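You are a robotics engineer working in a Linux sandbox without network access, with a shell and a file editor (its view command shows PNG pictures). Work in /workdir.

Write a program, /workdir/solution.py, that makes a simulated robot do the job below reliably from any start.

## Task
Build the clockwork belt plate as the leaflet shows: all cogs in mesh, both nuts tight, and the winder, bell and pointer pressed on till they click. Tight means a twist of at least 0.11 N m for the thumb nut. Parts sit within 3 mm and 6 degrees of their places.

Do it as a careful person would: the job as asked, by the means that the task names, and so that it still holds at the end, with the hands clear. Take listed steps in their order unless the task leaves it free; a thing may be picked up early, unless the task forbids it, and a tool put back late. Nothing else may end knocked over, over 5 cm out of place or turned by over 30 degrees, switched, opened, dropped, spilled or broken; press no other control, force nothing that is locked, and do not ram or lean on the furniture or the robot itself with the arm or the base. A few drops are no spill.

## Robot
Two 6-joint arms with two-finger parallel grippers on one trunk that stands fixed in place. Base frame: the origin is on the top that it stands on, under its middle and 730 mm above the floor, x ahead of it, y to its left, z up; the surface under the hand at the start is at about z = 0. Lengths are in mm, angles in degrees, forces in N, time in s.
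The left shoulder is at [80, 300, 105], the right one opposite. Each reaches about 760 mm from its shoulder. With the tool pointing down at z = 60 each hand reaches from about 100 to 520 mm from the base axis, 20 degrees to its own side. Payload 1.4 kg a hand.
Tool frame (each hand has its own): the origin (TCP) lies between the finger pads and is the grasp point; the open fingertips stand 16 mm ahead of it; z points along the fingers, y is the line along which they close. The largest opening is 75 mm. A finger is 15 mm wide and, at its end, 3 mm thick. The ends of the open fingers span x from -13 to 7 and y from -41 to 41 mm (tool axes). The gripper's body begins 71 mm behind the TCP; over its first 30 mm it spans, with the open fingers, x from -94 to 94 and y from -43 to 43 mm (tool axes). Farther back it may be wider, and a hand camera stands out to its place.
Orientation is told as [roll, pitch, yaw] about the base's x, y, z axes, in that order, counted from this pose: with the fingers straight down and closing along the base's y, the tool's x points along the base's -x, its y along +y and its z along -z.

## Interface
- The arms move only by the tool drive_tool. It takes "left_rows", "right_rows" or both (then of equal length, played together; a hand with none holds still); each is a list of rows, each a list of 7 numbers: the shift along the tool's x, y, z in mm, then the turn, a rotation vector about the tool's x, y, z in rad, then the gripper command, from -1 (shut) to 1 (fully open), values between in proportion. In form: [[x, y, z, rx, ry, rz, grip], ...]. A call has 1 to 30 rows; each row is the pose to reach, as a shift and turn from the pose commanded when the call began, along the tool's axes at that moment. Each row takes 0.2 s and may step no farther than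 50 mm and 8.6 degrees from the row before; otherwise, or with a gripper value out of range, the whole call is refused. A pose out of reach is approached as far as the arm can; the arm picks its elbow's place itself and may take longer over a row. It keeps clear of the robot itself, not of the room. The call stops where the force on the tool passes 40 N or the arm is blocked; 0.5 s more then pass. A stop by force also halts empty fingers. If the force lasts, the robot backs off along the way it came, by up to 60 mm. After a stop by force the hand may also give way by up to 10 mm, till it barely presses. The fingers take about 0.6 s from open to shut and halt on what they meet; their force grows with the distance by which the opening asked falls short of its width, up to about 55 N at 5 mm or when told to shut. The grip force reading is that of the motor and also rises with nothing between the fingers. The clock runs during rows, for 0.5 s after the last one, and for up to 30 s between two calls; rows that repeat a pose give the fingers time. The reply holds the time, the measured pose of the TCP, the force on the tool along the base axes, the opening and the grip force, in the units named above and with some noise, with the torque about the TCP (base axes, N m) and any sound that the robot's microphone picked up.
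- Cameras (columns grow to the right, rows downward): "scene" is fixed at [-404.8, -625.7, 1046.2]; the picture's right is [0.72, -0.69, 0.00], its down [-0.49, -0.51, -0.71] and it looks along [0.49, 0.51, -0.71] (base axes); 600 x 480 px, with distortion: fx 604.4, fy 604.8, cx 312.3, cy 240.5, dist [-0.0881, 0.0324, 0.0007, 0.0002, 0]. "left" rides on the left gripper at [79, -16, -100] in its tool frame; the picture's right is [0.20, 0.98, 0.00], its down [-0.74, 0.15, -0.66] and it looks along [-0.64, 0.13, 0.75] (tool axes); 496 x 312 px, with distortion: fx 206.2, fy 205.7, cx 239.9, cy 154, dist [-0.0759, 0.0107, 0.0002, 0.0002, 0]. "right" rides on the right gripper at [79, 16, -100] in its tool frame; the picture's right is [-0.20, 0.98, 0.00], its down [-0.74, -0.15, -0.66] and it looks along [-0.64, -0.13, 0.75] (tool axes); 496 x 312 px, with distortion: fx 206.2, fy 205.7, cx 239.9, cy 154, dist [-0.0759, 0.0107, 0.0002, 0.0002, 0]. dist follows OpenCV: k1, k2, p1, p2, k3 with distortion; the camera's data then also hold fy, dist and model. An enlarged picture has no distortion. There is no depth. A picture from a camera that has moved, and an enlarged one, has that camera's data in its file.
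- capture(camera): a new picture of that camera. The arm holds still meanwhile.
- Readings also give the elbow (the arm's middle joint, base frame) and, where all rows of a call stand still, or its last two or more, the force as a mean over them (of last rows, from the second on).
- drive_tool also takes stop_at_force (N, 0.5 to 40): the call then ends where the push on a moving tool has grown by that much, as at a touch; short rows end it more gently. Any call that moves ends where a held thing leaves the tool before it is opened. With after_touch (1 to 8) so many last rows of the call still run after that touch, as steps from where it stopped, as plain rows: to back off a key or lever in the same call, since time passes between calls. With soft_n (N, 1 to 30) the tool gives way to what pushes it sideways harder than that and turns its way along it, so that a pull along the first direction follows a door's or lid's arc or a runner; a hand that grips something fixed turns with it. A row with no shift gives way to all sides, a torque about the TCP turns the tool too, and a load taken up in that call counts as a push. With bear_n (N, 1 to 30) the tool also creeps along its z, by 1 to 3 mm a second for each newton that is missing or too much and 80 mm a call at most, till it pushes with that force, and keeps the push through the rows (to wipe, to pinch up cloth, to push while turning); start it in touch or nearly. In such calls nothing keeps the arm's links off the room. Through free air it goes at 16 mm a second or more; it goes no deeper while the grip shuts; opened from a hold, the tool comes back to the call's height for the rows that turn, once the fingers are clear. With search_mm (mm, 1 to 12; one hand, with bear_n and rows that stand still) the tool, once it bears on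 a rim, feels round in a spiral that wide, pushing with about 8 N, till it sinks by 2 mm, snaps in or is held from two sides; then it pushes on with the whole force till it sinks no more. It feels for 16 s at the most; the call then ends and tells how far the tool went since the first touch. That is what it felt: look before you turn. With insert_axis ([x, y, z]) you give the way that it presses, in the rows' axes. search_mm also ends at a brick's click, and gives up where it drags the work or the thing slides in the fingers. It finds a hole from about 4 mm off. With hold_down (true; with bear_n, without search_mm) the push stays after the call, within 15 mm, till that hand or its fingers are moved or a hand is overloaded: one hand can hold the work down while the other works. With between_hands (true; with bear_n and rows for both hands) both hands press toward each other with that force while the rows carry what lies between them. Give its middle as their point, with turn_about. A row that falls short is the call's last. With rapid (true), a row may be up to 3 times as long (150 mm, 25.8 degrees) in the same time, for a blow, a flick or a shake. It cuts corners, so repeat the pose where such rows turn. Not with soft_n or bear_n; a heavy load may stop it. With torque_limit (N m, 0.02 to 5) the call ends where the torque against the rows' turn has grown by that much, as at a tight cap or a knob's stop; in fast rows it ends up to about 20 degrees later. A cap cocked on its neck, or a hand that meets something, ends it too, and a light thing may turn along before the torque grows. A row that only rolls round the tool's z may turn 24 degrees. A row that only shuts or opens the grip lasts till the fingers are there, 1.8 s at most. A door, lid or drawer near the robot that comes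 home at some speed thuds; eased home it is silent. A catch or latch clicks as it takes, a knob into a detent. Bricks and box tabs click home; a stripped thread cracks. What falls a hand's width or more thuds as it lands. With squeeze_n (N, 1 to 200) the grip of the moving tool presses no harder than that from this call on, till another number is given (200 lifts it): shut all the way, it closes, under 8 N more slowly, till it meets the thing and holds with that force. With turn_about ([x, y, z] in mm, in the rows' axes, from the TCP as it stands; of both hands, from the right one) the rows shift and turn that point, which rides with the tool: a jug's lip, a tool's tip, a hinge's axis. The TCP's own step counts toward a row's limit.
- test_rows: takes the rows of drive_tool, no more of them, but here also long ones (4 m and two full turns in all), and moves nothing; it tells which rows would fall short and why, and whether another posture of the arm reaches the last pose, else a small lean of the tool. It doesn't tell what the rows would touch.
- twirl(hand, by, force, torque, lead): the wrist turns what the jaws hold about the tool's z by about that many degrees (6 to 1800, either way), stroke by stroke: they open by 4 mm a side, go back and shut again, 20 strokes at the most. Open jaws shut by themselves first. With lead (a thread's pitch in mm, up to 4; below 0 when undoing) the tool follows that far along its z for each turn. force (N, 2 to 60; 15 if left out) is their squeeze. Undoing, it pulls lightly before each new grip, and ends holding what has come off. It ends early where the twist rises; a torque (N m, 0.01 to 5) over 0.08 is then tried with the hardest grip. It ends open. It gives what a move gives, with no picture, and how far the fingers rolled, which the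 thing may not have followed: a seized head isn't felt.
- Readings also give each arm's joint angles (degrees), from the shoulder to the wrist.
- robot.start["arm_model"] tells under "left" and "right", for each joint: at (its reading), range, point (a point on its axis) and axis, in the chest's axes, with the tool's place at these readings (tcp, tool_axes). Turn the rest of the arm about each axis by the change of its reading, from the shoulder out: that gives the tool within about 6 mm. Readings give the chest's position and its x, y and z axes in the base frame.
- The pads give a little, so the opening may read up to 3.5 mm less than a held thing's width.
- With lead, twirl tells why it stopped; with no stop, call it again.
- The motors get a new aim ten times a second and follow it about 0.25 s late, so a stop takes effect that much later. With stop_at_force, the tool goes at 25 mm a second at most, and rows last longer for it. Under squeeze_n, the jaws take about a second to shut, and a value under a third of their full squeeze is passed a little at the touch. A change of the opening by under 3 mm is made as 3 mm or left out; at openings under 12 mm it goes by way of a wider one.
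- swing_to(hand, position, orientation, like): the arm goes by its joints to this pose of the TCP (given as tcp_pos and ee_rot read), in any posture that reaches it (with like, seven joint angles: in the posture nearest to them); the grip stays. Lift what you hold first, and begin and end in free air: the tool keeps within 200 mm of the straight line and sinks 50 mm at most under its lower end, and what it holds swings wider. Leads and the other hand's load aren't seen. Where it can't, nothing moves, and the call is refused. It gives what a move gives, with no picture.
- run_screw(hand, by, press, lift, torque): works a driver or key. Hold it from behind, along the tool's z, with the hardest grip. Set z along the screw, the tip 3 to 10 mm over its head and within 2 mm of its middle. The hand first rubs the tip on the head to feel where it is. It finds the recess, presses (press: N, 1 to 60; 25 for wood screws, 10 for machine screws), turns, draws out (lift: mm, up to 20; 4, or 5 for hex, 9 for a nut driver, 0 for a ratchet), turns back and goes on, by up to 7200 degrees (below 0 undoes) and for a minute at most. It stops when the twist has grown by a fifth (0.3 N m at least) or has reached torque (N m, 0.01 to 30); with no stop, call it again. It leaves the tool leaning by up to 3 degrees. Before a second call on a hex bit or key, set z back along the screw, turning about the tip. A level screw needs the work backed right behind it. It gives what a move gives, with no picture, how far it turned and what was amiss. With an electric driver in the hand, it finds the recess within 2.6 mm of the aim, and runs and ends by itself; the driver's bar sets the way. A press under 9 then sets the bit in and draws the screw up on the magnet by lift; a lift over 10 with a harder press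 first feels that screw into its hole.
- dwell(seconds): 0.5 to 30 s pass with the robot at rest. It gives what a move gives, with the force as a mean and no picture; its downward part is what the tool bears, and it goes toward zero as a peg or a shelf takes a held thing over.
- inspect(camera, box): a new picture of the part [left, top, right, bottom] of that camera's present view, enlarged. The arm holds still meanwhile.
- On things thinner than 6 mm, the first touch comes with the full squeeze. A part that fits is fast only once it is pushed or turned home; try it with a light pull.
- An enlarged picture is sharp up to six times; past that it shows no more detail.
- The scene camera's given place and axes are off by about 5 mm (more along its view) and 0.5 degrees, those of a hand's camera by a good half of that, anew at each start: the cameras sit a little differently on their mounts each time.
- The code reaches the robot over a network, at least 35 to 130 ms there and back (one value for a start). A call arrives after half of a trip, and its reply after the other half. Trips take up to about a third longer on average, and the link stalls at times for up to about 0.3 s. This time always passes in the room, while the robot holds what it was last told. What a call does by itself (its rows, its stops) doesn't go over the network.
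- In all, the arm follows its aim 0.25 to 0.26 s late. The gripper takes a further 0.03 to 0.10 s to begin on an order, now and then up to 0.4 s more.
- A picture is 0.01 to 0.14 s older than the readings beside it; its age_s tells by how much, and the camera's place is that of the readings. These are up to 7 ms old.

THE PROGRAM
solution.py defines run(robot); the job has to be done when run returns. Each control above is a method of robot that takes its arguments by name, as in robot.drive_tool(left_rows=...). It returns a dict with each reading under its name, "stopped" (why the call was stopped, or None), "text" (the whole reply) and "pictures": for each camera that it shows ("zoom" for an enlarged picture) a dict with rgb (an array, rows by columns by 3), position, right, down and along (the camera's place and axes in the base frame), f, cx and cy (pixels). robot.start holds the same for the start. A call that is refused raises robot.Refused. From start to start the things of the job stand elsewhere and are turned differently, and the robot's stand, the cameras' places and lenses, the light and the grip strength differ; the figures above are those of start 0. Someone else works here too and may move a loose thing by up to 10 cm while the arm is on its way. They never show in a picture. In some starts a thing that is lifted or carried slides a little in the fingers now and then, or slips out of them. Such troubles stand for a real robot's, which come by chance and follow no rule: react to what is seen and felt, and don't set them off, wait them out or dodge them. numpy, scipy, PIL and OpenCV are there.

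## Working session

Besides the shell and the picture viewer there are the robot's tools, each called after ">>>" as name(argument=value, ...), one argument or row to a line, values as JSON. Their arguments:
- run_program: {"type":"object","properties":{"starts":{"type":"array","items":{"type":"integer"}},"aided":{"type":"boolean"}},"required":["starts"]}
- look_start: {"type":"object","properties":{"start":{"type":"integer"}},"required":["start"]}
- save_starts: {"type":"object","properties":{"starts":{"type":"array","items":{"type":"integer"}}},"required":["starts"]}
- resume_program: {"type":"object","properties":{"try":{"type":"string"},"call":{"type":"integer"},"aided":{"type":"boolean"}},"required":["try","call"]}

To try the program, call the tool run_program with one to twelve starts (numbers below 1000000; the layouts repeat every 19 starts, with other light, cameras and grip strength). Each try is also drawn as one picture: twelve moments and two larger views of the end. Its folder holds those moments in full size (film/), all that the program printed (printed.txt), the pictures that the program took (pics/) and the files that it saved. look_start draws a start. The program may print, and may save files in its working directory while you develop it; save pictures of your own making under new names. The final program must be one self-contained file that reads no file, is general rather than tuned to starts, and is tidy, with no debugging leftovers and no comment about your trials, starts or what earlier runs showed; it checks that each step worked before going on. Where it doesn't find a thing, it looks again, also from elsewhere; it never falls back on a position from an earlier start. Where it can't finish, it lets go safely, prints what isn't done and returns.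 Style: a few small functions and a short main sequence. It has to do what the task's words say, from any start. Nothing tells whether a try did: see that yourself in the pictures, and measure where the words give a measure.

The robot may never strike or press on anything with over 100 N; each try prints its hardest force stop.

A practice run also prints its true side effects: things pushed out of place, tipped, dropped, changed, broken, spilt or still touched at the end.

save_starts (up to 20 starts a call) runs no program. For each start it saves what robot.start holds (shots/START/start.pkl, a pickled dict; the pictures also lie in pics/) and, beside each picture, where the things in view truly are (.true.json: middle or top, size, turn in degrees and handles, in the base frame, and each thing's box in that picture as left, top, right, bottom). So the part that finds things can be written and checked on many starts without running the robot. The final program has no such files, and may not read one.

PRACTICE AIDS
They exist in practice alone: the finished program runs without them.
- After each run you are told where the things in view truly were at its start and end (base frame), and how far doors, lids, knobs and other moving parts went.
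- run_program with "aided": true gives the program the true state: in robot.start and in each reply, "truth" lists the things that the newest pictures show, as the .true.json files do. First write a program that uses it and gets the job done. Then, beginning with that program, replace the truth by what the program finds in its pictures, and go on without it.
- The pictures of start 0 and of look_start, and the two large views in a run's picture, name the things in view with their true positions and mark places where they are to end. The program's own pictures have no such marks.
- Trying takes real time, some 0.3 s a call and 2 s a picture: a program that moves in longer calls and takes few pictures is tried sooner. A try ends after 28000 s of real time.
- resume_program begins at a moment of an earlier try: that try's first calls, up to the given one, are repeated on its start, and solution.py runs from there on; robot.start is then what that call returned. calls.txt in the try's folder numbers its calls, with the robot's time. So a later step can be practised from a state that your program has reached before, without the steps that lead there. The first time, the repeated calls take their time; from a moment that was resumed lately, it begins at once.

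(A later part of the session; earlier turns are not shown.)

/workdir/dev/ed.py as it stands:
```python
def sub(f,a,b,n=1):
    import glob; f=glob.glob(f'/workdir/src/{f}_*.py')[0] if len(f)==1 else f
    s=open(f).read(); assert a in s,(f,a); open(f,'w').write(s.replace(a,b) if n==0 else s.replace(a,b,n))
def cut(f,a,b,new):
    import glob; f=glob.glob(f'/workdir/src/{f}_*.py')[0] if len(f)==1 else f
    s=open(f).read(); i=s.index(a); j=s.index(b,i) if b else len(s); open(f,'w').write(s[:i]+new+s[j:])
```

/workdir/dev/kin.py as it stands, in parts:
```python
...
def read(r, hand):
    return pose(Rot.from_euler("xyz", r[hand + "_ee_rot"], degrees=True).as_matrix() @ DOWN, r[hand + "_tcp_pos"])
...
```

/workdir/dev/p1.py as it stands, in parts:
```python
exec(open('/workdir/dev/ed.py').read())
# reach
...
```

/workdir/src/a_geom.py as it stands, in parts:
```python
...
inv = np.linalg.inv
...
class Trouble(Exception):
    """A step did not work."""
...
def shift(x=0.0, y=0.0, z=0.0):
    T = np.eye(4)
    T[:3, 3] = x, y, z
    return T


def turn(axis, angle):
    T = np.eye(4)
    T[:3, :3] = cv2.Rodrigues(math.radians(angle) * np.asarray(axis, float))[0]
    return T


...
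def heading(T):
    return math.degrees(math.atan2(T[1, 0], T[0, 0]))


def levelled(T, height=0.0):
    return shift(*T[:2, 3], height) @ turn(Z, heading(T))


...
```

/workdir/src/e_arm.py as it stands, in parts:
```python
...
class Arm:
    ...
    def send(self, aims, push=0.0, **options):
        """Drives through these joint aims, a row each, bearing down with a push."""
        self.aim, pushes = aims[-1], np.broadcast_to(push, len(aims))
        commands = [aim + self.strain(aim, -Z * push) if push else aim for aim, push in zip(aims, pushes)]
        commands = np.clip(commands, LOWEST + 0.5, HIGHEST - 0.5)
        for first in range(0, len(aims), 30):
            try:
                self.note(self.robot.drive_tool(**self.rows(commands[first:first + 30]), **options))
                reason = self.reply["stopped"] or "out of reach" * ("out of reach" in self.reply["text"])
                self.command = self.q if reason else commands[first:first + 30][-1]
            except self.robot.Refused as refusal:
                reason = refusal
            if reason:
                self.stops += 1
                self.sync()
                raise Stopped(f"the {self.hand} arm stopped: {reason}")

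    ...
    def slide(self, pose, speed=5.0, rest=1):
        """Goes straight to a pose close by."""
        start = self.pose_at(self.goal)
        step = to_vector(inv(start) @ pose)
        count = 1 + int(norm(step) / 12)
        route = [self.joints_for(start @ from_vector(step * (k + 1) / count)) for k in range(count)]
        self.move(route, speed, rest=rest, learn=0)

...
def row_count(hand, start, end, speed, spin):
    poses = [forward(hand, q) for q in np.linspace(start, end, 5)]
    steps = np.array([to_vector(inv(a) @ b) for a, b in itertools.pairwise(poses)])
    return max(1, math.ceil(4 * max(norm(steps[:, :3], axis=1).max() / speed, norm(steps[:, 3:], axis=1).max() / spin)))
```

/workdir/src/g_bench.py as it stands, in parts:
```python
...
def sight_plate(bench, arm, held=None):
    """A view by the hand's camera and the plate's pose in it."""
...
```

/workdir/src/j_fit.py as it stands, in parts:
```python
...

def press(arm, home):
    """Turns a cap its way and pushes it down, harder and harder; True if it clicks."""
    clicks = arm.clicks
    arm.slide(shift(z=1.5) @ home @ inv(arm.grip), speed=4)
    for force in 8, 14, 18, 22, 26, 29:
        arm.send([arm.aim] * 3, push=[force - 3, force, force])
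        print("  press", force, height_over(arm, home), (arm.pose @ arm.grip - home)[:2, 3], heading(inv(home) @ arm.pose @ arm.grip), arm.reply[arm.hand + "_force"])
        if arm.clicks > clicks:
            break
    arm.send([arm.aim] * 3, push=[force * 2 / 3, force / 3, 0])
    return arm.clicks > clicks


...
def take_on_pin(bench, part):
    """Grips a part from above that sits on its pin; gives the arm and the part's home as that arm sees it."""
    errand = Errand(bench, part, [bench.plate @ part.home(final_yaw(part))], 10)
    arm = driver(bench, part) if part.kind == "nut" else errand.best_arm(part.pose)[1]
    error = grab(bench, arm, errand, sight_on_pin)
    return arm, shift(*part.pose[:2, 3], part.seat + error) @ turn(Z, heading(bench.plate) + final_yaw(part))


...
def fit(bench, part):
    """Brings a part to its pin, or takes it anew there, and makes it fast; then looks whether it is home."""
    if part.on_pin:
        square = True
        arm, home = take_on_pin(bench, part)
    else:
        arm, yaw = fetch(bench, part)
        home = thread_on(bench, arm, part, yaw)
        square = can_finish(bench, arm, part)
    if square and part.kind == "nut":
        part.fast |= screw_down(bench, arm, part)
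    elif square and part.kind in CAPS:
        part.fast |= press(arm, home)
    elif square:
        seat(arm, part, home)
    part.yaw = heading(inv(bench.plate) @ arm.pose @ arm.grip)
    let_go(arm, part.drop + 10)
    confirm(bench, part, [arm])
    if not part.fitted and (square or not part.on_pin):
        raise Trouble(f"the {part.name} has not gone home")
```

View /workdir/runs/042_start152/film.png

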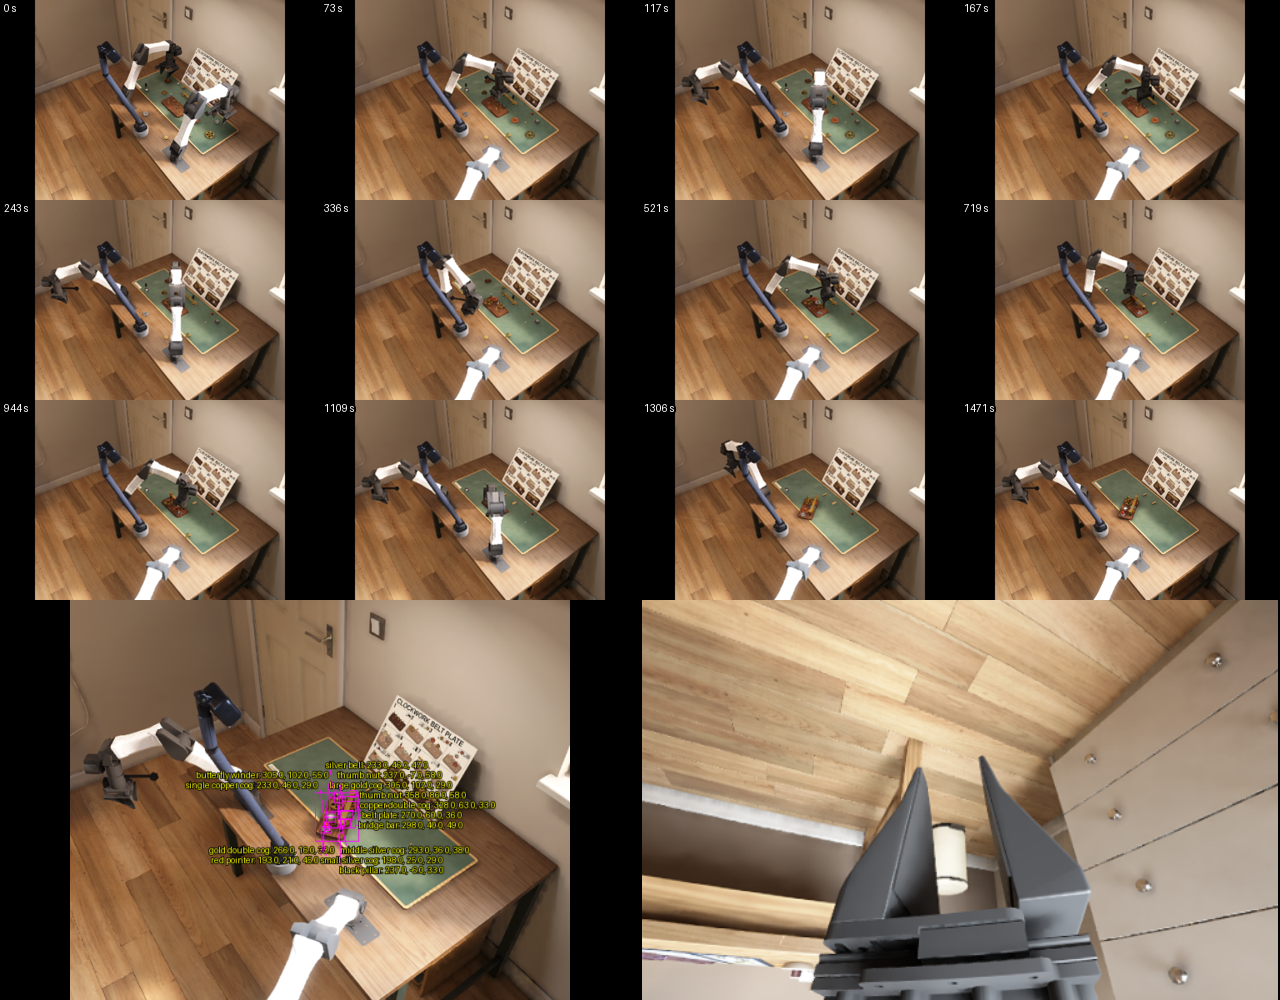

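View /workdir/runs/042_start142/film.png

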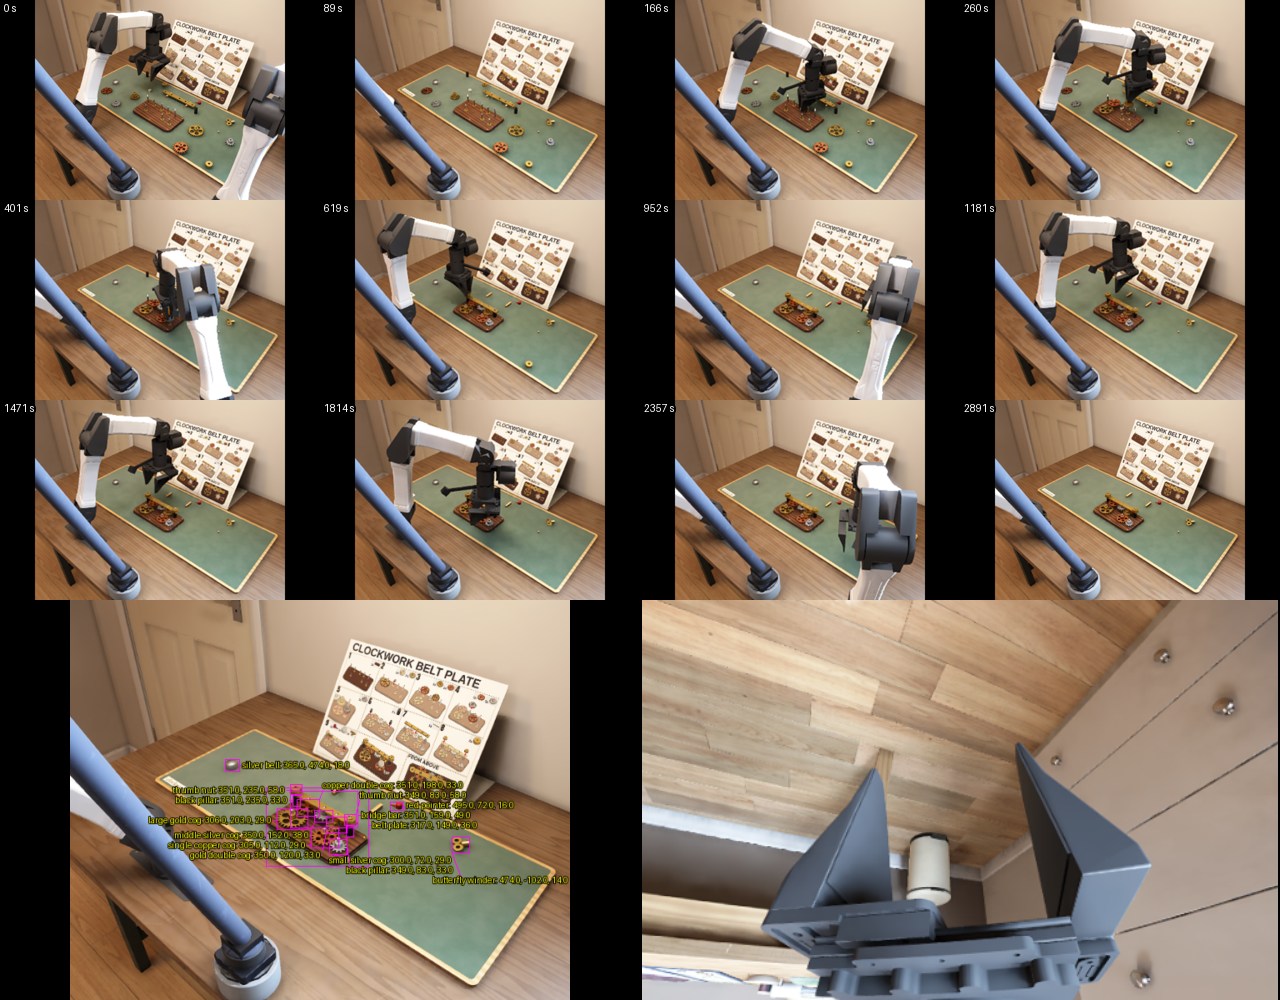

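```bash
cd /workdir; for s in 152 142; do echo "## $s"; awk '$1>=400 && $1<=800 {c=substr($4,1,1); if(c=="i")c="."; if(c=="s"){printf "\n%d(%ds) ",$1,$2}; printf "%s",c}' runs/042_start$s/calls.txt | paste -sd' ' | fold -w 220; done; head -3 runs/042_start152/calls.txt; ls runs/041_start133 | head -5; ls runs/041_start133 | wc -l
```

```text
## 152
dd...ddddd. 411(633s) sdddddddd. 421(650s) sddddddd. 430(665s) sddddddd. 439(680s) sddddddd. 448(694s) sddddddd. 457(709s) sddddddd. 466(724s) sddddddd. 475(739s) sddddddd. 484(754s) sddddddd. 493(769s) sdddd 498(779s) s
dddddd..dddd.. 513(807s) sdddd.d 520(820s) sd... 525(824s) sddddd...dd..dddd.. 544(861s) sddddddd.. 554(875s) sddddddd.. 564(890s) sddddddd.. 574(905s) sddddddd.. 584(920s) sddddddd.. 594(935s) sddddddd.. 604(950s) sdddd
ddd.. 614(965s) sddddddd.. 624(980s) sddddddd.. 634(995s) sddddddd.. 644(1009s) sdddddddd.. 655(1028s) sdddd 660(1038s) sdddddd..dddd. 674(1068s) sdddddd.d 683(1086s) sd.. 687(1097s) sddddd 693(1107s) sdddddddd. 703(1128
s) sddd.d 709(1140s) sd.. 713(1144s) sddddd..d 722(1157s) sd.. 726(1161s) sdddd...d 735(1171s) sd.. 739(1176s) sddddd..d 748(1195s) sd.. 752(1200s) sdddd...d 761(1209s) sd.. 765(1214s) sddddd...dd.dddd.. 783(1248s) sdddd
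dddddd....d..
## 142
ddddd. 406(596s) sdddddddd. 416(614s) sddddddd. 425(629s) sddddddd. 434(644s) sddddddd. 443(659s) sddddddd. 452(674s) sddddddd. 461(689s) sddddddd. 470(704s) sddddddd. 479(719s) sddddddd. 488(734s) sdddd 493(743s) sddddd
d.d.. 504(758s) sddddddddd.. 516(778s) sdddddd.d 525(795s) sd.. 529(799s) sdddd..dd.d..d.d..ddd....ddd..d.ddd....d....d....d..d..d....d....d..d....d..d..dddd..d.dddddd..d....d....d..d.ddd..d....d....d..d.ddd..d....d....d
..d..d....d....d..d....d..d..dddd..d.dddddd..d....d....d..d..d....d....d..d....d..d..dddd..dddd..d....dddd..ddd..dddd..dddd..d
1 0.8 s swing_to
2 1.6 s swing_to
3 8.2 s drive_tool
calls.txt
film.png
log.txt
mosaic.pkl
printed.txt
296
```

```bash
cd /workdir; awk '$1>=783 && $1<=802 {printf "%s:%s%s ",$1,$2,substr($4,1,1)}' runs/042_start152/calls.txt; echo; awk '$1>=486 && $1<=562 {printf "%s:%s%s ",$1,$2,substr($4,1,1)}' runs/042_start142/calls.txt; echo;  awk '$1>=250 {c=substr($4,1,1); if(c=="i")c="."; if(c=="s"){printf " %d(%ds)",$1,$2}; printf "%s",c}' runs/042_start142/calls.txt | fold -w 220; echo
for f in runs/0{37,38,41}*/log.txt; do echo -n "${f:5:12} W: "; awk '/== step 12 /{f=1} /== step 13 /{f=0} f' $f | grep -E "check|press" | awk '{ if ($1=="check") printf "c%.0f(h%.1f) ", $NF, $3; else {printf "p%s:%.1f", $2,$3; if($2==8) printf "[%s",$NF; printf " "}}'; echo; done | cut -c1-150
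```

```text
783:1248.8s 784:1251.2d 785:1252.4d 786:1255.3d 787:1256.5d 788:1257.7d 789:1258.9d 790:1260.0d 791:1261.2d 792:1262.2d 793:1263.4d 794:1263.6i 795:1263.7i 796:1263.8i 797:1263.8i 798:1272.9d 799:1273.2i 800:1273.2i 801:1273.3i 802:1273.4i 
486:733.3d 487:733.6i 488:734.8s 489:737.2d 490:738.4d 491:739.2d 492:742.7d 493:743.5s 494:744.4d 495:745.9d 496:747.1d 497:747.9d 498:748.9d 499:750.1d 500:750.4i 501:756.4d 502:756.7i 503:757.1i 504:758.1s 505:760.5d 506:763.1d 507:765.5d 508:767.9d 509:769.1d 510:770.3d 511:771.5d 512:773.8d 513:777.0d 514:777.2i 515:777.6i 516:778.5s 517:780.9d 518:783.3d 519:785.7d 520:788.1d 521:789.3d 522:790.5d 523:790.8i 524:794.6d 525:795.4s 526:797.4d 527:797.7i 528:798.1i 529:799.4s 530:801.8d 531:803.2d 532:804.6d 533:805.6d 534:805.9i 535:806.2i 536:807.9d 537:809.1d 538:809.4i 539:812.3d 540:812.6i 541:812.7i 542:816.4d 543:816.7i 544:821.7d 545:822.0i 546:822.1i 547:823.6d 548:824.6d 549:828.1d 550:828.5i 551:828.6i 552:828.7i 553:828.8i 554:845.8d 555:846.8d 556:849.1d 557:849.4i 558:849.5i 559:854.6d 560:854.9i 561:856.3d 562:857.9d 
ddd.. 255(372s)sddddd.d 263(387s)sd... 268(391s)sddddddd...ddd..dddd.. 290(434s)sdddddd.d 299(451s)sd.. 303(455s)sddddd..ddd.d.. 318(478s)sdddd.d 325(489s)sd... 330(493s)sdddddd...ddd..d.. 348(518s)sddd..d 355(529s)sd...
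. 361(533s)sdddddd....ddd..d.. 380(559s)sdddddd.d 389(575s)sd.. 393(579s)sdddd..ddddd. 406(596s)sdddddddd. 416(614s)sddddddd. 425(629s)sddddddd. 434(644s)sddddddd. 443(659s)sddddddd. 452(674s)sddddddd. 461(689s)sddddddd.
 470(704s)sddddddd. 479(719s)sddddddd. 488(734s)sdddd 493(743s)sdddddd.d.. 504(758s)sddddddddd.. 516(778s)sdddddd.d 525(795s)sd.. 529(799s)sdddd..dd.d..d.d..ddd....ddd..d.ddd....d....d....d..d..d....d....d..d....d..d..dd
dd..d.dddddd..d....d....d..d.ddd..d....d....d..d.ddd..d....d....d..d..d....d....d..d....d..d..dddd..d.dddddd..d....d....d..d..d....d....d..d....d..d..dddd..dddd..d....dddd..ddd..dddd..dddd..ddd..ddd....d....d..d..d.ddd..
d..ddd....d....d....d..d..d....d....d..d....d..d..dddd..dddd..ddd....ddd....d....d....d..d..d....d....d.ddd....d....d....d..d..d....d....d..d....d..d..dddd..dddd..ddd....d....ddd..d....d....d..d..d....d....d..d....d..d..
dddd..dddd..d....dddd..ddd..d.ddd....d....d....d..d..d....d....d..d....d..d..dddd..dddd..d....dddd..ddd..dddd..dddd..ddd..ddd....d..d..ddd....d....d....d..d..d....d....d..d....d..d..dddd..dddd..d....dddd..ddd..d.ddd..d..
..d....d..d..d....d....d..d....d..d..dddd..dddd..d....dddd..ddd..dddd..dddd..ddd..ddd....d..d.ddd..d....d....d..d..d....d....d..d....d..d..dddd..dddd..d....dddd..ddd..dddd..dddd..ddd..ddd....d..d..dddd
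037_start112 W: c31(h2.3) c31(h2.9) p8:2.3[8.0] p14:1.6 p18:0.6 c-0(h1.0) 
037_start113 W: c45(h2.2) c45(h2.9) p8:2.2[10.1] p14:1.4 p18:1.1 p22:0.0 c-1(h0.7) 
037_start114 W: c45(h2.3) c45(h2.2) p8:1.3[8.3] p14:0.6 p18:-0.2 p22:-1.4 c-0(h0.9) 
037_start115 W: c-136(h1.9) c-135(h1.9) p8:1.3[6.3] p14:0.5 p18:-0.0 p22:-1.6 c180(h0.6) 
037_start116 W: 
037_start117 W: c30(h2.2) c30(h2.5) p8:2.0[10.1] p14:1.6 p18:0.6 c-1(h0.5) 
037_start118 W: c-0(h2.0) c-1(h2.2) p8:0.4[12.1] p14:-0.2 p18:-1.4 c0(h0.8) 
037_start119 W: c45(h2.3) c45(h2.4) p8:1.8[7.9] p14:1.1 p18:0.1 c-0(h0.7) 
037_start120 W: c-30(h1.7) c-30(h2.0) p8:1.0[6.8] p14:0.5 p18:-0.1 p22:-1.6 c-0(h1.0) 
037_start128 W: 
037_start129 W: c-0(h2.4) c-0(h2.1) p8:0.7[8.2] p14:-0.2 p18:-0.7 p22:-2.0 c-0(h1.0) 
037_start130 W: c-0(h2.0) c-0(h2.0) p8:0.9[11.2] p14:0.2 p18:-0.9 c0(h1.0) 
038_start121 W: c-75(h2.4) c-75(h2.8) p8:2.5[6.0] p14:1.7 p18:1.3 p22:0.3 c0(h0.8) 
038_start122 W: 
038_start123 W: c45(h2.0) c45(h3.1) p8:1.9[8.5] p14:1.6 p18:0.1 c-1(h0.5) 
038_start124 W: c45(h1.9) c45(h1.7) p8:1.1[8.3] p14:0.6 p18:0.3 p22:-1.0 c-1(h0.8) 
038_start125 W: c-0(h2.5) c-0(h2.5) p8:1.6[10.1] p14:0.9 p18:-0.4 c-0(h0.9) 
038_start126 W: c45(h2.0) c45(h2.0) p8:1.2[6.5] p14:0.7 p18:0.3 p22:-1.0 c-1(h1.0) 
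038_start127 W: c-30(h1.8) c-29(h2.2) p8:1.6[6.7] p14:1.3 p18:-0.2 c-0(h1.2) 
038_start134 W: c31(h2.8) c31(h2.9) p8:2.2[8.3] p14:1.7 p18:1.4 p22:0.4 c-0(h1.4) 
038_start135 W: c-75(h1.7) c-75(h2.9) p8:1.8[10.6] p14:1.2 p18:-0.0 c0(h0.1) 
038_start147 W: c46(h2.0) c46(h2.1) p8:1.7[9.1] p14:1.2 p18:0.3 c-0(h0.9) 
038_start148 W: c15(h2.0) c15(h2.3) p8:1.5[9.1] p14:0.7 p18:-0.9 c-0(h1.0) 
038_start149 W: c0(h1.9) c-1(h2.0) p8:0.6[11.5] p14:0.0 p18:-1.1 c0(h0.8) 
041_start131 W: c30(h2.3) c30(h2.3) p8:2.0[6.8] p14:1.3 p18:0.0 c-0(h1.1) 
041_start132 W: c45(h3.1) c45(h2.5) p8:1.8[7.5] p14:1.3 p18:-0.0 c0(h0.8) 
041_start133 W: c30(h2.1) c30(h2.5) p8:1.8[8.4] p14:0.9 p18:0.4 p22:-1.0 c0(h0.9) 
041_start136 W: c-77(h1.6) c-77(h2.2) p8:1.6[6.7] p14:1.1 p18:0.9 p22:-0.1 c0(h0.7) 
041_start137 W: c30(h2.1) c30(h2.0) p8:1.4[7.8] p14:0.8 p18:0.3 p22:-0.9 c-0(h1.0) 
041_start138 W: c46(h2.3) c46(h2.3) p8:1.6[8.9] p14:1.0 p18:-0.2 c-1(h0.5) 
041_start139 W: c-0(h1.9) c-0(h1.9) p8:-0.4[10.4] p14:-1.3 p18:-2.7 c-1(h1.3) 
041_start141 W: c30(h3.7) c30(h2.9) p8:2.0[8.9] p14:1.7 p18:0.4 c-0(h0.9) 
041_start143 W: c46(h1.9) c47(h2.5) p8:1.8[9.0] p14:1.3 p18:0.7 p22:-0.3 c-1(h0.7) 
041_start145 W: c30(h2.9) c30(h2.7) p8:1.5[7.9] p14:0.7 p18:-0.5 c-0(h0.9) 
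041_start146 W: c-30(h1.7) c-30(h1.8) p8:1.6[7.1] p14:0.9 p18:0.4 p22:-0.5 c0(h0.9) 
041_start153 W: c31(h2.4) c30(h3.3) p8:2.5[10.6] p14:1.7 p18:0.6 c1(h0.7) 
```

```bash
cd /workdir; cat runs/042_start142/printed.txt | head -4; for f in runs/0{37,38,41}*/log.txt; do awk '/== step 10 /{f=1} /== step 12 /{f=0} f' $f | grep -E "check" | awk '{printf "%.2f/%.1f/%.1f ", $2,$3,$4}'; echo; done | cut -c1-140
```

```text
Setback: the fingers missed the part.
Setback: the thumb nut has not gone home.
Setback: there is no way to bring the thumb nut within reach.
Setback: the thumb nut is not where it was.
0.68/0.2/0.0 0.63/-0.8/0.5 
0.79/0.5/0.0 0.60/-0.9/0.8 
0.70/0.0/0.3 0.64/6.0/0.4 0.81/5.9/0.4 0.82/0.2/0.1 
0.62/0.3/0.9 0.91/5.5/0.4 0.67/5.3/0.5 0.78/5.2/0.5 0.90/6.1/0.3 0.80/5.1/0.5 0.55/5.3/0.6 0.79/0.2/0.2 

0.65/-1.1/0.4 0.82/-0.6/0.3 
0.70/0.9/0.5 0.70/5.9/0.4 0.74/5.3/0.2 0.67/-0.6/0.3 
0.67/1.7/0.2 0.88/6.6/0.2 0.88/6.1/0.3 0.80/0.5/0.3 
0.70/-0.2/0.5 0.77/-0.0/0.6 

0.75/0.4/0.3 0.76/-0.4/0.6 
0.67/0.4/0.2 0.52/-0.5/0.7 
0.71/-0.1/0.3 0.73/-0.5/0.1 

0.64/-0.9/0.6 0.82/5.9/0.2 0.83/5.6/0.2 0.83/-0.5/0.1 
0.69/0.8/0.4 0.85/5.8/0.3 0.88/6.6/0.2 0.85/1.0/0.4 
0.64/-0.5/0.6 0.75/-0.3/0.2 
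0.68/0.1/0.1 0.60/-0.8/0.2 
0.73/1.0/0.5 0.77/-0.9/0.1 
0.66/1.3/0.7 0.89/5.8/0.4 0.86/5.0/0.6 0.83/0.8/0.6 0.82/1.6/0.4 0.70/-0.2/0.3 0.60/-0.6/0.8 
0.80/-1.3/0.3 0.70/-0.6/0.5 
0.69/1.0/0.5 0.86/6.5/0.2 0.56/5.5/0.5 0.81/0.3/0.4 
0.68/-1.1/0.2 0.81/0.3/0.4 
0.66/0.9/0.2 0.59/-2.6/0.7 
0.65/0.6/0.4 0.59/-0.6/0.3 
0.79/-0.8/0.4 0.75/6.4/0.3 0.76/5.5/0.2 0.78/-0.4/0.1 
0.69/0.6/0.3 0.83/5.0/0.3 0.86/6.1/0.5 0.69/0.0/0.3 
0.71/-0.4/0.4 0.77/-0.0/0.7 
0.78/0.1/0.6 0.67/5.8/0.2 0.80/4.7/0.4 0.81/0.6/0.2 
0.70/1.4/0.3 0.91/5.4/0.3 0.91/5.8/0.3 0.79/0.2/0.2 
0.77/-0.2/0.3 0.83/-0.5/0.3 
0.26/-1.4/1.0 0.24/-6.7/0.7 0.14/-6.3/1.3 0.72/0.5/1.1 0.69/6.5/0.3 0.73/5.1/0.2 0.85/-0.7/0.4 
0.71/0.5/0.7 0.82/5.6/0.5 0.89/6.4/0.2 0.76/-0.2/0.1 
0.71/-0.4/0.6 0.81/-0.5/0.4 
0.72/0.8/0.2 0.73/-0.3/0.4 
0.67/0.0/0.6 0.88/5.6/0.3 0.67/5.2/0.4 0.78/0.2/0.2 
```

```bash
cd /workdir; for s in 133:10 143:13; do awk "/== step ${s#*:} /{f=1} f" runs/041_start${s%:*}/log.txt | grep -m1 -A6 "fingers missed" | cut -c1-150; done
echo "z gaps of approaches:"; cat runs/0{37,38,41}*/log.txt | grep -E "^ +gap \[\[" | sed 's/\]\].*//; s/\].*//' | awk '{z=$NF; if (z>4) print int(z)}' | sort -n | uniq -c | tr '\n' ' '; echo
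cat > /tmp/e.py <<'E'
exec(open('dev/ed.py').read())
sub('j','''def press(arm, home):
    """Turns a cap its way and pushes it down, harder and harder; True if it clicks."""
''','''def aim_cap(bench, arm, part, home):
    """Turns a held cap its way in steps, looking after each whether the plate has stayed as it was."""
    angle = heading(inv(home) @ arm.pose @ arm.grip)
    for rest in np.linspace(angle, 0, 1 + math.ceil(abs(angle) / 16))[1:] if abs(angle) > 8 else ():
        arm.slide(shift(z=3) @ home @ turn(Z, rest) @ inv(arm.grip), speed=4)
        plate = levelled(sight_plate(bench, arm, held=part)[1])
        part.yaw = heading(inv(plate) @ arm.pose @ arm.grip)
        if abs(heading(inv(bench.plate) @ plate)) > 4:
            bench.plate = plate
            raise Trouble(f"the {part.name} binds on its pin and takes the plate along")


def press(arm, home):
    """Pushes a held cap down, harder and harder; True if it clicks."""
''')
sub('j','''        square = True
        arm, home = take_on_pin(bench, part)
''','''        square = True
        arm, home = take_on_pin(bench, part)
        if part.kind in ("winder", "pointer"):
            aim_cap(bench, arm, part, home)
''')
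sub('e','''        for first in range(0, len(aims), 30):
''','''        count = row_count(self.hand, self.command, commands[0], *np.array([48, 8.3]) * (1 + 2 * options.get("rapid", 0)))
        commands = np.vstack([np.linspace(self.command, commands[0], 1 + count)[1:], commands[1:]])
        for first in range(0, len(commands), 30):
''')
E
python3 /tmp/e.py
```

```text
Setback: the fingers missed the part.
thumb nut [504.45 169.35   9.  ] left 2.137356761357892
    v105_loose_thumb_nut 0.87 (array([504.74, 172.14,   8.02]), 0.2)
  loose [504.88 171.97   7.6 ] -1.4031675225251616
   gap [[ 1.44 -0.42 -1.47]] [-0.04  0.04  0.2  -0.56 -0.07 -0.  ] [ 20.03  49.59  54.93  71.17  89.67 -42.01]
   gap [[ 1.34 -0.89  0.56]] [ 0.06 -0.28  0.29 -0.54  0.02  0.  ] [ 20.03  49.59  54.93  71.17  89.67 -42.01]
   gap [[0.76 0.01 2.31]] [-0.1  -0.3  -0.06 -0.04 -0.11  0.24] [ 20.03  49.59  54.93  71.17  89.67 -42.01]
Setback: the fingers missed the part.
silver bell [491.2  339.26   9.  ] left 1.8368844156038295
    v160_loose_silver_bell 0.78 (array([492.52, 339.45,   9.31]), 0.7)
  loose [492.47 339.52   9.17] 0.17415827241679338
   gap [[ 1.32  0.99 11.83]] [-0.11 -1.18 -0.77  0.86 -0.03 -0.11] [-7.45 50.56 54.22 73.44 88.75  6.75]
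   gap [[ 0.69 -0.25  9.84]] [-0.04 -1.32 -0.04  0.35 -0.24 -0.15] [-7.45 50.56 54.22 73.44 88.75  6.75]
   gap [[ 0.84 -0.01  8.18]] [-0.12 -0.99 -0.22  0.39 -0.36 -0.13] [-7.45 50.56 54.22 73.44 88.75  6.75]
z gaps of approaches:
     53 4      34 5      27 6       9 7      10 8       7 9       3 10       2 11       5 12       2 13       1 14 
```

```bash
cd /workdir; ls; ls src dev | head -100; cat build.py; grep -n "row_count" -n src/*.py
```

```text
build.py
dev
lg.sh
pics
res.sh
runs
shots
solution.py
src
src_old1
src_old10
src_old2
src_old3
src_old4
src_old5
src_old6
src_old7
src_old8
src_old9
start0
tools_m.py
view
dev:
_r.py
c1.py
c2.py
c3.py
calarm.py
calarm2.py
calplate.py
calplate2.py
dims.py
dims2.py
e1.py
e2.py
e3.py
e4.py
ed.py
final_B.py
fing.py
fing2.py
first.pkl
fr.py
kin.py
lib.py
log.py
m1.py
m_turn.py
misc.py
mk_first.py
p1.py
p2.py
r.py
selfc.py
selfc2.py
st.py
t14.py
t2.py
t8.py
t_122.py
t_134.py
t_149.py
t_bal.py
t_drv.py
t_find.py
t_fing.py
t_first.py
t_follow.py
t_held.py
t_nut.py
t_park.py
t_path.py
t_plan.py
t_ptr.py
t_ptr2.py
t_ptr3.py
t_q.py
t_rep.py
t_right.py
t_search.py
t_stray.py
t_stray0.py
undef.py
vis0.py
x1.py
x10.py
x2.py
x3.py
x4.py
x5.py
x6.py
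x7.py
x8.py
x9.py

src:
a_geom.py
b_view.py
c_shape.py
d_kit.py
e_arm.py
f_find.py
g_bench.py
h_plan.py
i_skill.py
j_fit.py
k_main.py
import sys,glob,re
parts=sys.argv[1:]
out=[]
for p in parts:
    if len(p)==1: p=glob.glob(f'/workdir/src/{p}_*.py')[0]
    out.append(open(p).read().rstrip('\n'))
text='\n\n\n'.join(out)+'\n'
if not any('dev/' in p for p in parts):
    text=''.join(l for l in text.splitlines(True) if not re.match(r'\s*print\(("  |part\.name, )',l))
open('/workdir/solution.py','w').write(text)
src/e_arm.py:127:        count = row_count(self.hand, self.command, commands[0], *np.array([48, 8.3]) * (1 + 2 * options.get("rapid", 0)))
src/e_arm.py:150:            count = row_count(self.hand, start, self.goal + lead, speed, spin)
src/e_arm.py:213:def row_count(hand, start, end, speed, spin):
```

```bash
cd /workdir; cat src/e_arm.py
```

```text
# ---------------------------------------------------------------- arms

# How far each joint trails its aim as it turns down and up its scale, at first guess.
TRAIL = np.array([[-0.45, -1.4, -0.8, -0.7, -0.75, -0.65], [0.45, 0.9, 0.8, 0.75, 0.75, 0.65]])
LEEWAY = np.array([0.3, 0.6, 0.7, 1.2, 0.5, 0.5])  # more than this comes from a touch, not from friction
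SURE_RUN = np.array([0.5, 2.6, 0.8, 0.8, 0.5, 0.5])  # a shorter run may leave a joint stuck
NOT_WORTH_IT = np.array([0.08, 0.1, 0.1, 0.15, 0.2, 0.3])  # no joint turns back for less
RUN_UP = np.array([0.7, 0, 0, 0, 1.5, 1.2])  # keeps the joints sliding that a descent leaves at rest
STIFFNESS = np.array([80, 80, 80, 10, 10, 10.0])  # of the joints, in N m a radian
CRUISE, RISE = 115.0, 19.0
ASIDE, REST = np.array([-145, 25, 77, 78, 90, 0.0]), np.array([-145, 50, 52, 68, 90, 0.0])  # out of the scene's view
FINGERTIP = np.array([7.0, 0, 16])
# A finger, from its root to its tip: the tool's z, the x of its back and its thickness.
FINGER = np.array([(-70, -94, 32), (-55, -94, 30), (-40, -62, 22), (-22, -43, 12), (-11.2, -32, 7.6), (16, -5, 2.8)])


def finger_at(z):
    return np.interp(z, FINGER[:, 0], FINGER[:, 1]), np.interp(z, FINGER[:, 0], FINGER[:, 2])


def finger_outline(opening):
    edges = np.vstack([path([(7, 2.97, 15), (7, 7.64, -11.2), (7, 12, -22)]),
                       path([(7, 0.9, 15.7), (7, 1.5, 16), (7, 2.1, 16), (7, 2.7, 15.6)], 0.15)])
    edges[:, 1] += opening / 2
    return Shape([edges, edges * [1, -1, 1, 1, -1, 1]])


def behind_fingers(points, mount, opening):
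    """Which points, given in the camera's frame, the gripper hides."""
    along = np.geomspace(0.01, 0.8, 40)[:, None, None]
    x, y, z = apply(mount, points * (1 - along * 130 / np.maximum(norm(points, axis=1, keepdims=True), 130))).T
    far = apply(mount, unit(points) * np.linspace(60, 150, 40)[:, None, None]).T
    nearer = np.linspace(60, 150, 40) < norm(points, axis=1, keepdims=True)
    x, y, z = (np.hstack([a, np.where(nearer, b, 99)]) for a, b in zip((x, y, z), far))
    back, thickness = finger_at(z)
    side = abs(y) - opening / 2
    return ((x < 7.4) & (x > back) & (z < 16.4) & (((side > -0.4) & (side < thickness + 0.4)) | (z < -58))).any(axis=1)


class Arm:
    """One arm. Its poses are true ones: the readings, corrected by what its camera has seen."""

    def __init__(self, robot, hand):
        self.robot, self.hand, self.opening, self.clicks, self.stops = robot, hand, 75.0, 0, 0
        self.note(robot.start)
        self.trails = np.array([TRAIL, TRAIL + [0, 0, 0, 0.9, 0, 0]])  # with the hand open and shut
        self.lens = inv(tool_reading(robot.start, hand)) @ camera_pose(robot.start["pictures"][hand])
        self.plate_sightings = []
        self.fingers = SURE, None  # the share of their edges that was seen at best, and their tip in the camera's frame
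        self.grip = None  # the pose of what it holds, in the tool's frame
        self.source = None  # the tool's pose where it took that
        self.set_errors(np.zeros(15))
        self.command = self.q
        self.sync()

    def note(self, reply):
        self.reply, self.q = reply, inverse(self.hand, tool_reading(reply, self.hand))
        self.clicks += bool(re.search("heard:.*(snap|click)", reply.get("text", "")))

    def set_errors(self, errors):
        self.errors, self.offsets = errors, errors[:6]
        self.stand = shift(*errors[6:8]) @ turn(Z, errors[8])
        self.mount = self.lens @ from_vector(errors[9:])

    def pose_at(self, q):
        return self.stand @ forward(self.hand, q + self.offsets)

    def joints_for(self, pose):
        return inverse(self.hand, inv(self.stand) @ pose) - self.offsets

    @property
    def pose(self):
        return self.pose_at(self.q)

    @property
    def eye(self):
        return apply(self.pose, self.mount[:3, 3])

    @property
    def width(self):
        return self.reply[self.hand + "_grip_width"]

    @property
    def parked(self):
        return abs(self.goal - REST).max() < 5

    def fit_errors(self):
        """Finds the joints' and the camera's errors from where the plate and the fingers were seen."""
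        def misfit(errors):
            self.set_errors(errors)
            gaps = [to_vector(inv(self.pose_at(q)) @ camera @ inv(self.mount)) / [0.7, 0.7, 0.7, 0.25, 0.25, 0.3]
                    for q, camera in self.plate_sightings]
            if self.fingers[1] is not None:
                gaps.append((apply(self.mount, self.fingers[1]) - FINGERTIP) / 0.25)
            return np.concatenate([*gaps, errors / [2, 2, 2, 2, 2, 2, 10, 10, 0.7, 3, 3, 3, 0.3, 0.3, 0.3]])
        self.set_errors(least_squares(misfit, self.errors, loss="soft_l1").x)

    def anchor(self, command):
        """Commands a posture outright: rows only tell steps, whose errors add up."""
        T = forward(self.hand, command)
        angles = Rotation.from_matrix((T @ DOWN)[:3, :3]).as_euler("xyz", degrees=True)
        with contextlib.suppress(self.robot.Refused):
            self.note(self.robot.swing_to(hand=self.hand, position=T[:3, 3].tolist(), orientation=angles.tolist()))
            self.command = command

    def sync(self):
        """Makes the present posture the one that is aimed at."""
        self.aim = self.goal = self.q
        self.anchor(self.q)

    def rows(self, aims):
        start = inv(forward(self.hand, self.command))
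        steps = [to_vector(start @ forward(self.hand, aim)) for aim in aims]
        return {self.hand + "_rows": [np.r_[step[:3], np.radians(step[3:]), self.opening / 37.5 - 1].tolist()
                                      for step in steps]}

    def strain(self, q, force):
        """How far the soft joints have to aim ahead for the fingertips to push with this force."""
        tips = [apply(self.pose_at(q + step), 8 * Z) for step in np.vstack([np.zeros(6), 0.01 * np.eye(6)])]
        return (np.array(tips[1:]) - tips[0]) @ force / 10 * math.degrees(1) ** 2 / STIFFNESS

    def send(self, aims, push=0.0, **options):
        """Drives through these joint aims, a row each, bearing down with a push."""
        self.aim, pushes = aims[-1], np.broadcast_to(push, len(aims))
        commands = [aim + self.strain(aim, -Z * push) if push else aim for aim, push in zip(aims, pushes)]
        commands = np.clip(commands, LOWEST + 0.5, HIGHEST - 0.5)
        count = row_count(self.hand, self.command, commands[0], *np.array([48, 8.3]) * (1 + 2 * options.get("rapid", 0)))
        commands = np.vstack([np.linspace(self.command, commands[0], 1 + count)[1:], commands[1:]])
        for first in range(0, len(commands), 30):
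            try:
                self.note(self.robot.drive_tool(**self.rows(commands[first:first + 30]), **options))
                reason = self.reply["stopped"] or "out of reach" * ("out of reach" in self.reply["text"])
                self.command = self.q if reason else commands[first:first + 30][-1]
            except self.robot.Refused as refusal:
                reason = refusal
            if reason:
                self.stops += 1
                self.sync()
                raise Stopped(f"the {self.hand} arm stopped: {reason}")

    def move(self, route, speed=35.0, spin=7.5, rest=1, learn=0.3, **options):
        """Takes the joints through a route, aiming ahead by their friction; speed and spin are those of a row."""
        aims, run, rapid, trail = [self.aim], np.zeros(6), spin > 8, self.trails[int(self.opening == 0)]
        for goal in route:
            lead, run = aims[-1] - self.goal, goal - self.goal
            moving = (run * lead > 0) | (abs(run) > NOT_WORTH_IT)
            turning = moving & ((run * lead <= 0) | (abs(lead) < TRAIL[1] / 4))
            lead = np.where(turning, np.where(run > 0, trail[1], trail[0]), lead)
            start, self.goal = self.goal + lead, np.where(moving, goal, self.goal)
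            count = row_count(self.hand, start, self.goal + lead, speed, spin)
            aims += list(np.linspace(start, self.goal + lead, 1 + count)[int(rapid or not turning.any()):])
        self.send(aims[1:] + aims[-1:] * rest, rapid=rapid, **options)
        for side, sliding in enumerate((run < -SURE_RUN, run > SURE_RUN)):
            trail[side] += learn * sliding * np.clip(self.aim - self.q - trail[side], -0.7, 0.7)
        trail[:] = np.clip(trail, TRAIL - LEEWAY, TRAIL + LEEWAY)

    def slide(self, pose, speed=5.0, rest=1):
        """Goes straight to a pose close by."""
        start = self.pose_at(self.goal)
        step = to_vector(inv(start) @ pose)
        count = 1 + int(norm(step) / 12)
        route = [self.joints_for(start @ from_vector(step * (k + 1) / count)) for k in range(count)]
        self.move(route, speed, rest=rest, learn=0)

    def lift(self, height, speed=12.0):
        self.slide(shift(z=height) @ self.pose_at(self.goal), speed, rest=0)

    def approach(self, goal, points=(FINGERTIP,), tolerance=1.0, tries=4):
        """Comes down to a pose with a run-up, again and again till these points of the tool are in place."""
        q = self.joints_for(goal)
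        start = self.joints_for(shift(z=RISE) @ goal) - RUN_UP
        self.anchor(self.command)
        for _ in range(tries):
            self.move([start, q], speed=7, learn=np.array([0.5, 0.85, 0.5, 0.4, 0.4, 0.4]))
            print("   gap", apply(self.pose, np.array(points)) - apply(goal, np.array(points)), self.q - q, q)
            gaps = apply(self.pose, np.array(points)) - apply(goal, np.array(points))
            if norm(gaps * [1, 1, 0.4], axis=1).max() < tolerance:
                return

    def raised(self, pose, height=CRUISE):
        """The pose at that height at least, leaning outwards as far as the arm needs it to."""
        position = np.r_[pose[:2, 3], max(height, pose[2, 3])]
        hinge = np.cross(unit((position - arm_base(self.hand)) * [1, 1, 0]), Z)
        options = [self.joints_for(at(turn(hinge, lean) @ pose, position)) for lean in range(0, 61, 3)]
        return max(options, key=lambda q: min(slack(q), 6))

    def travel(self, q):
        """Goes up, across and down to these joint angles."""
        start, end = ASIDE if self.parked else self.raised(self.pose_at(self.goal)), self.raised(self.pose_at(q))
        across = [self.raised(self.pose_at(between), CRUISE - 3) for between in np.linspace(start, end, 4)[1:-1]]
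        self.move([start, *across, end, q])

    def park(self):
        if not self.parked:
            start = self.raised(self.pose_at(self.goal))
            self.move([start, np.r_[min(start[0], 20), ASIDE[1:]], ASIDE, REST], speed=42, rest=0)

    def set_opening(self, opening, **options):
        self.opening = min(75.0, opening)
        self.send([self.aim] * 2, **options)

    def look(self, points, grain=0.25):
        """A view of the points by the hand's camera, with pixels about that wide."""
        time.sleep(0.2)
        camera = self.pose @ self.mount
        depth = apply(inv(camera), points)[:, 2].mean()
        zoom = np.clip(depth / grain / self.robot.start["pictures"][self.hand]["f"], 1, 6)
        view = photograph(self.robot, self.hand, camera, points, zoom)
        view.screens.append(functools.partial(behind_fingers, mount=self.mount, opening=self.width))
        return view


def row_count(hand, start, end, speed, spin):
    poses = [forward(hand, q) for q in np.linspace(start, end, 5)]
    steps = np.array([to_vector(inv(a) @ b) for a, b in itertools.pairwise(poses)])
    return max(1, math.ceil(4 * max(norm(steps[:, :3], axis=1).max() / speed, norm(steps[:, 3:], axis=1).max() / spin)))
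```

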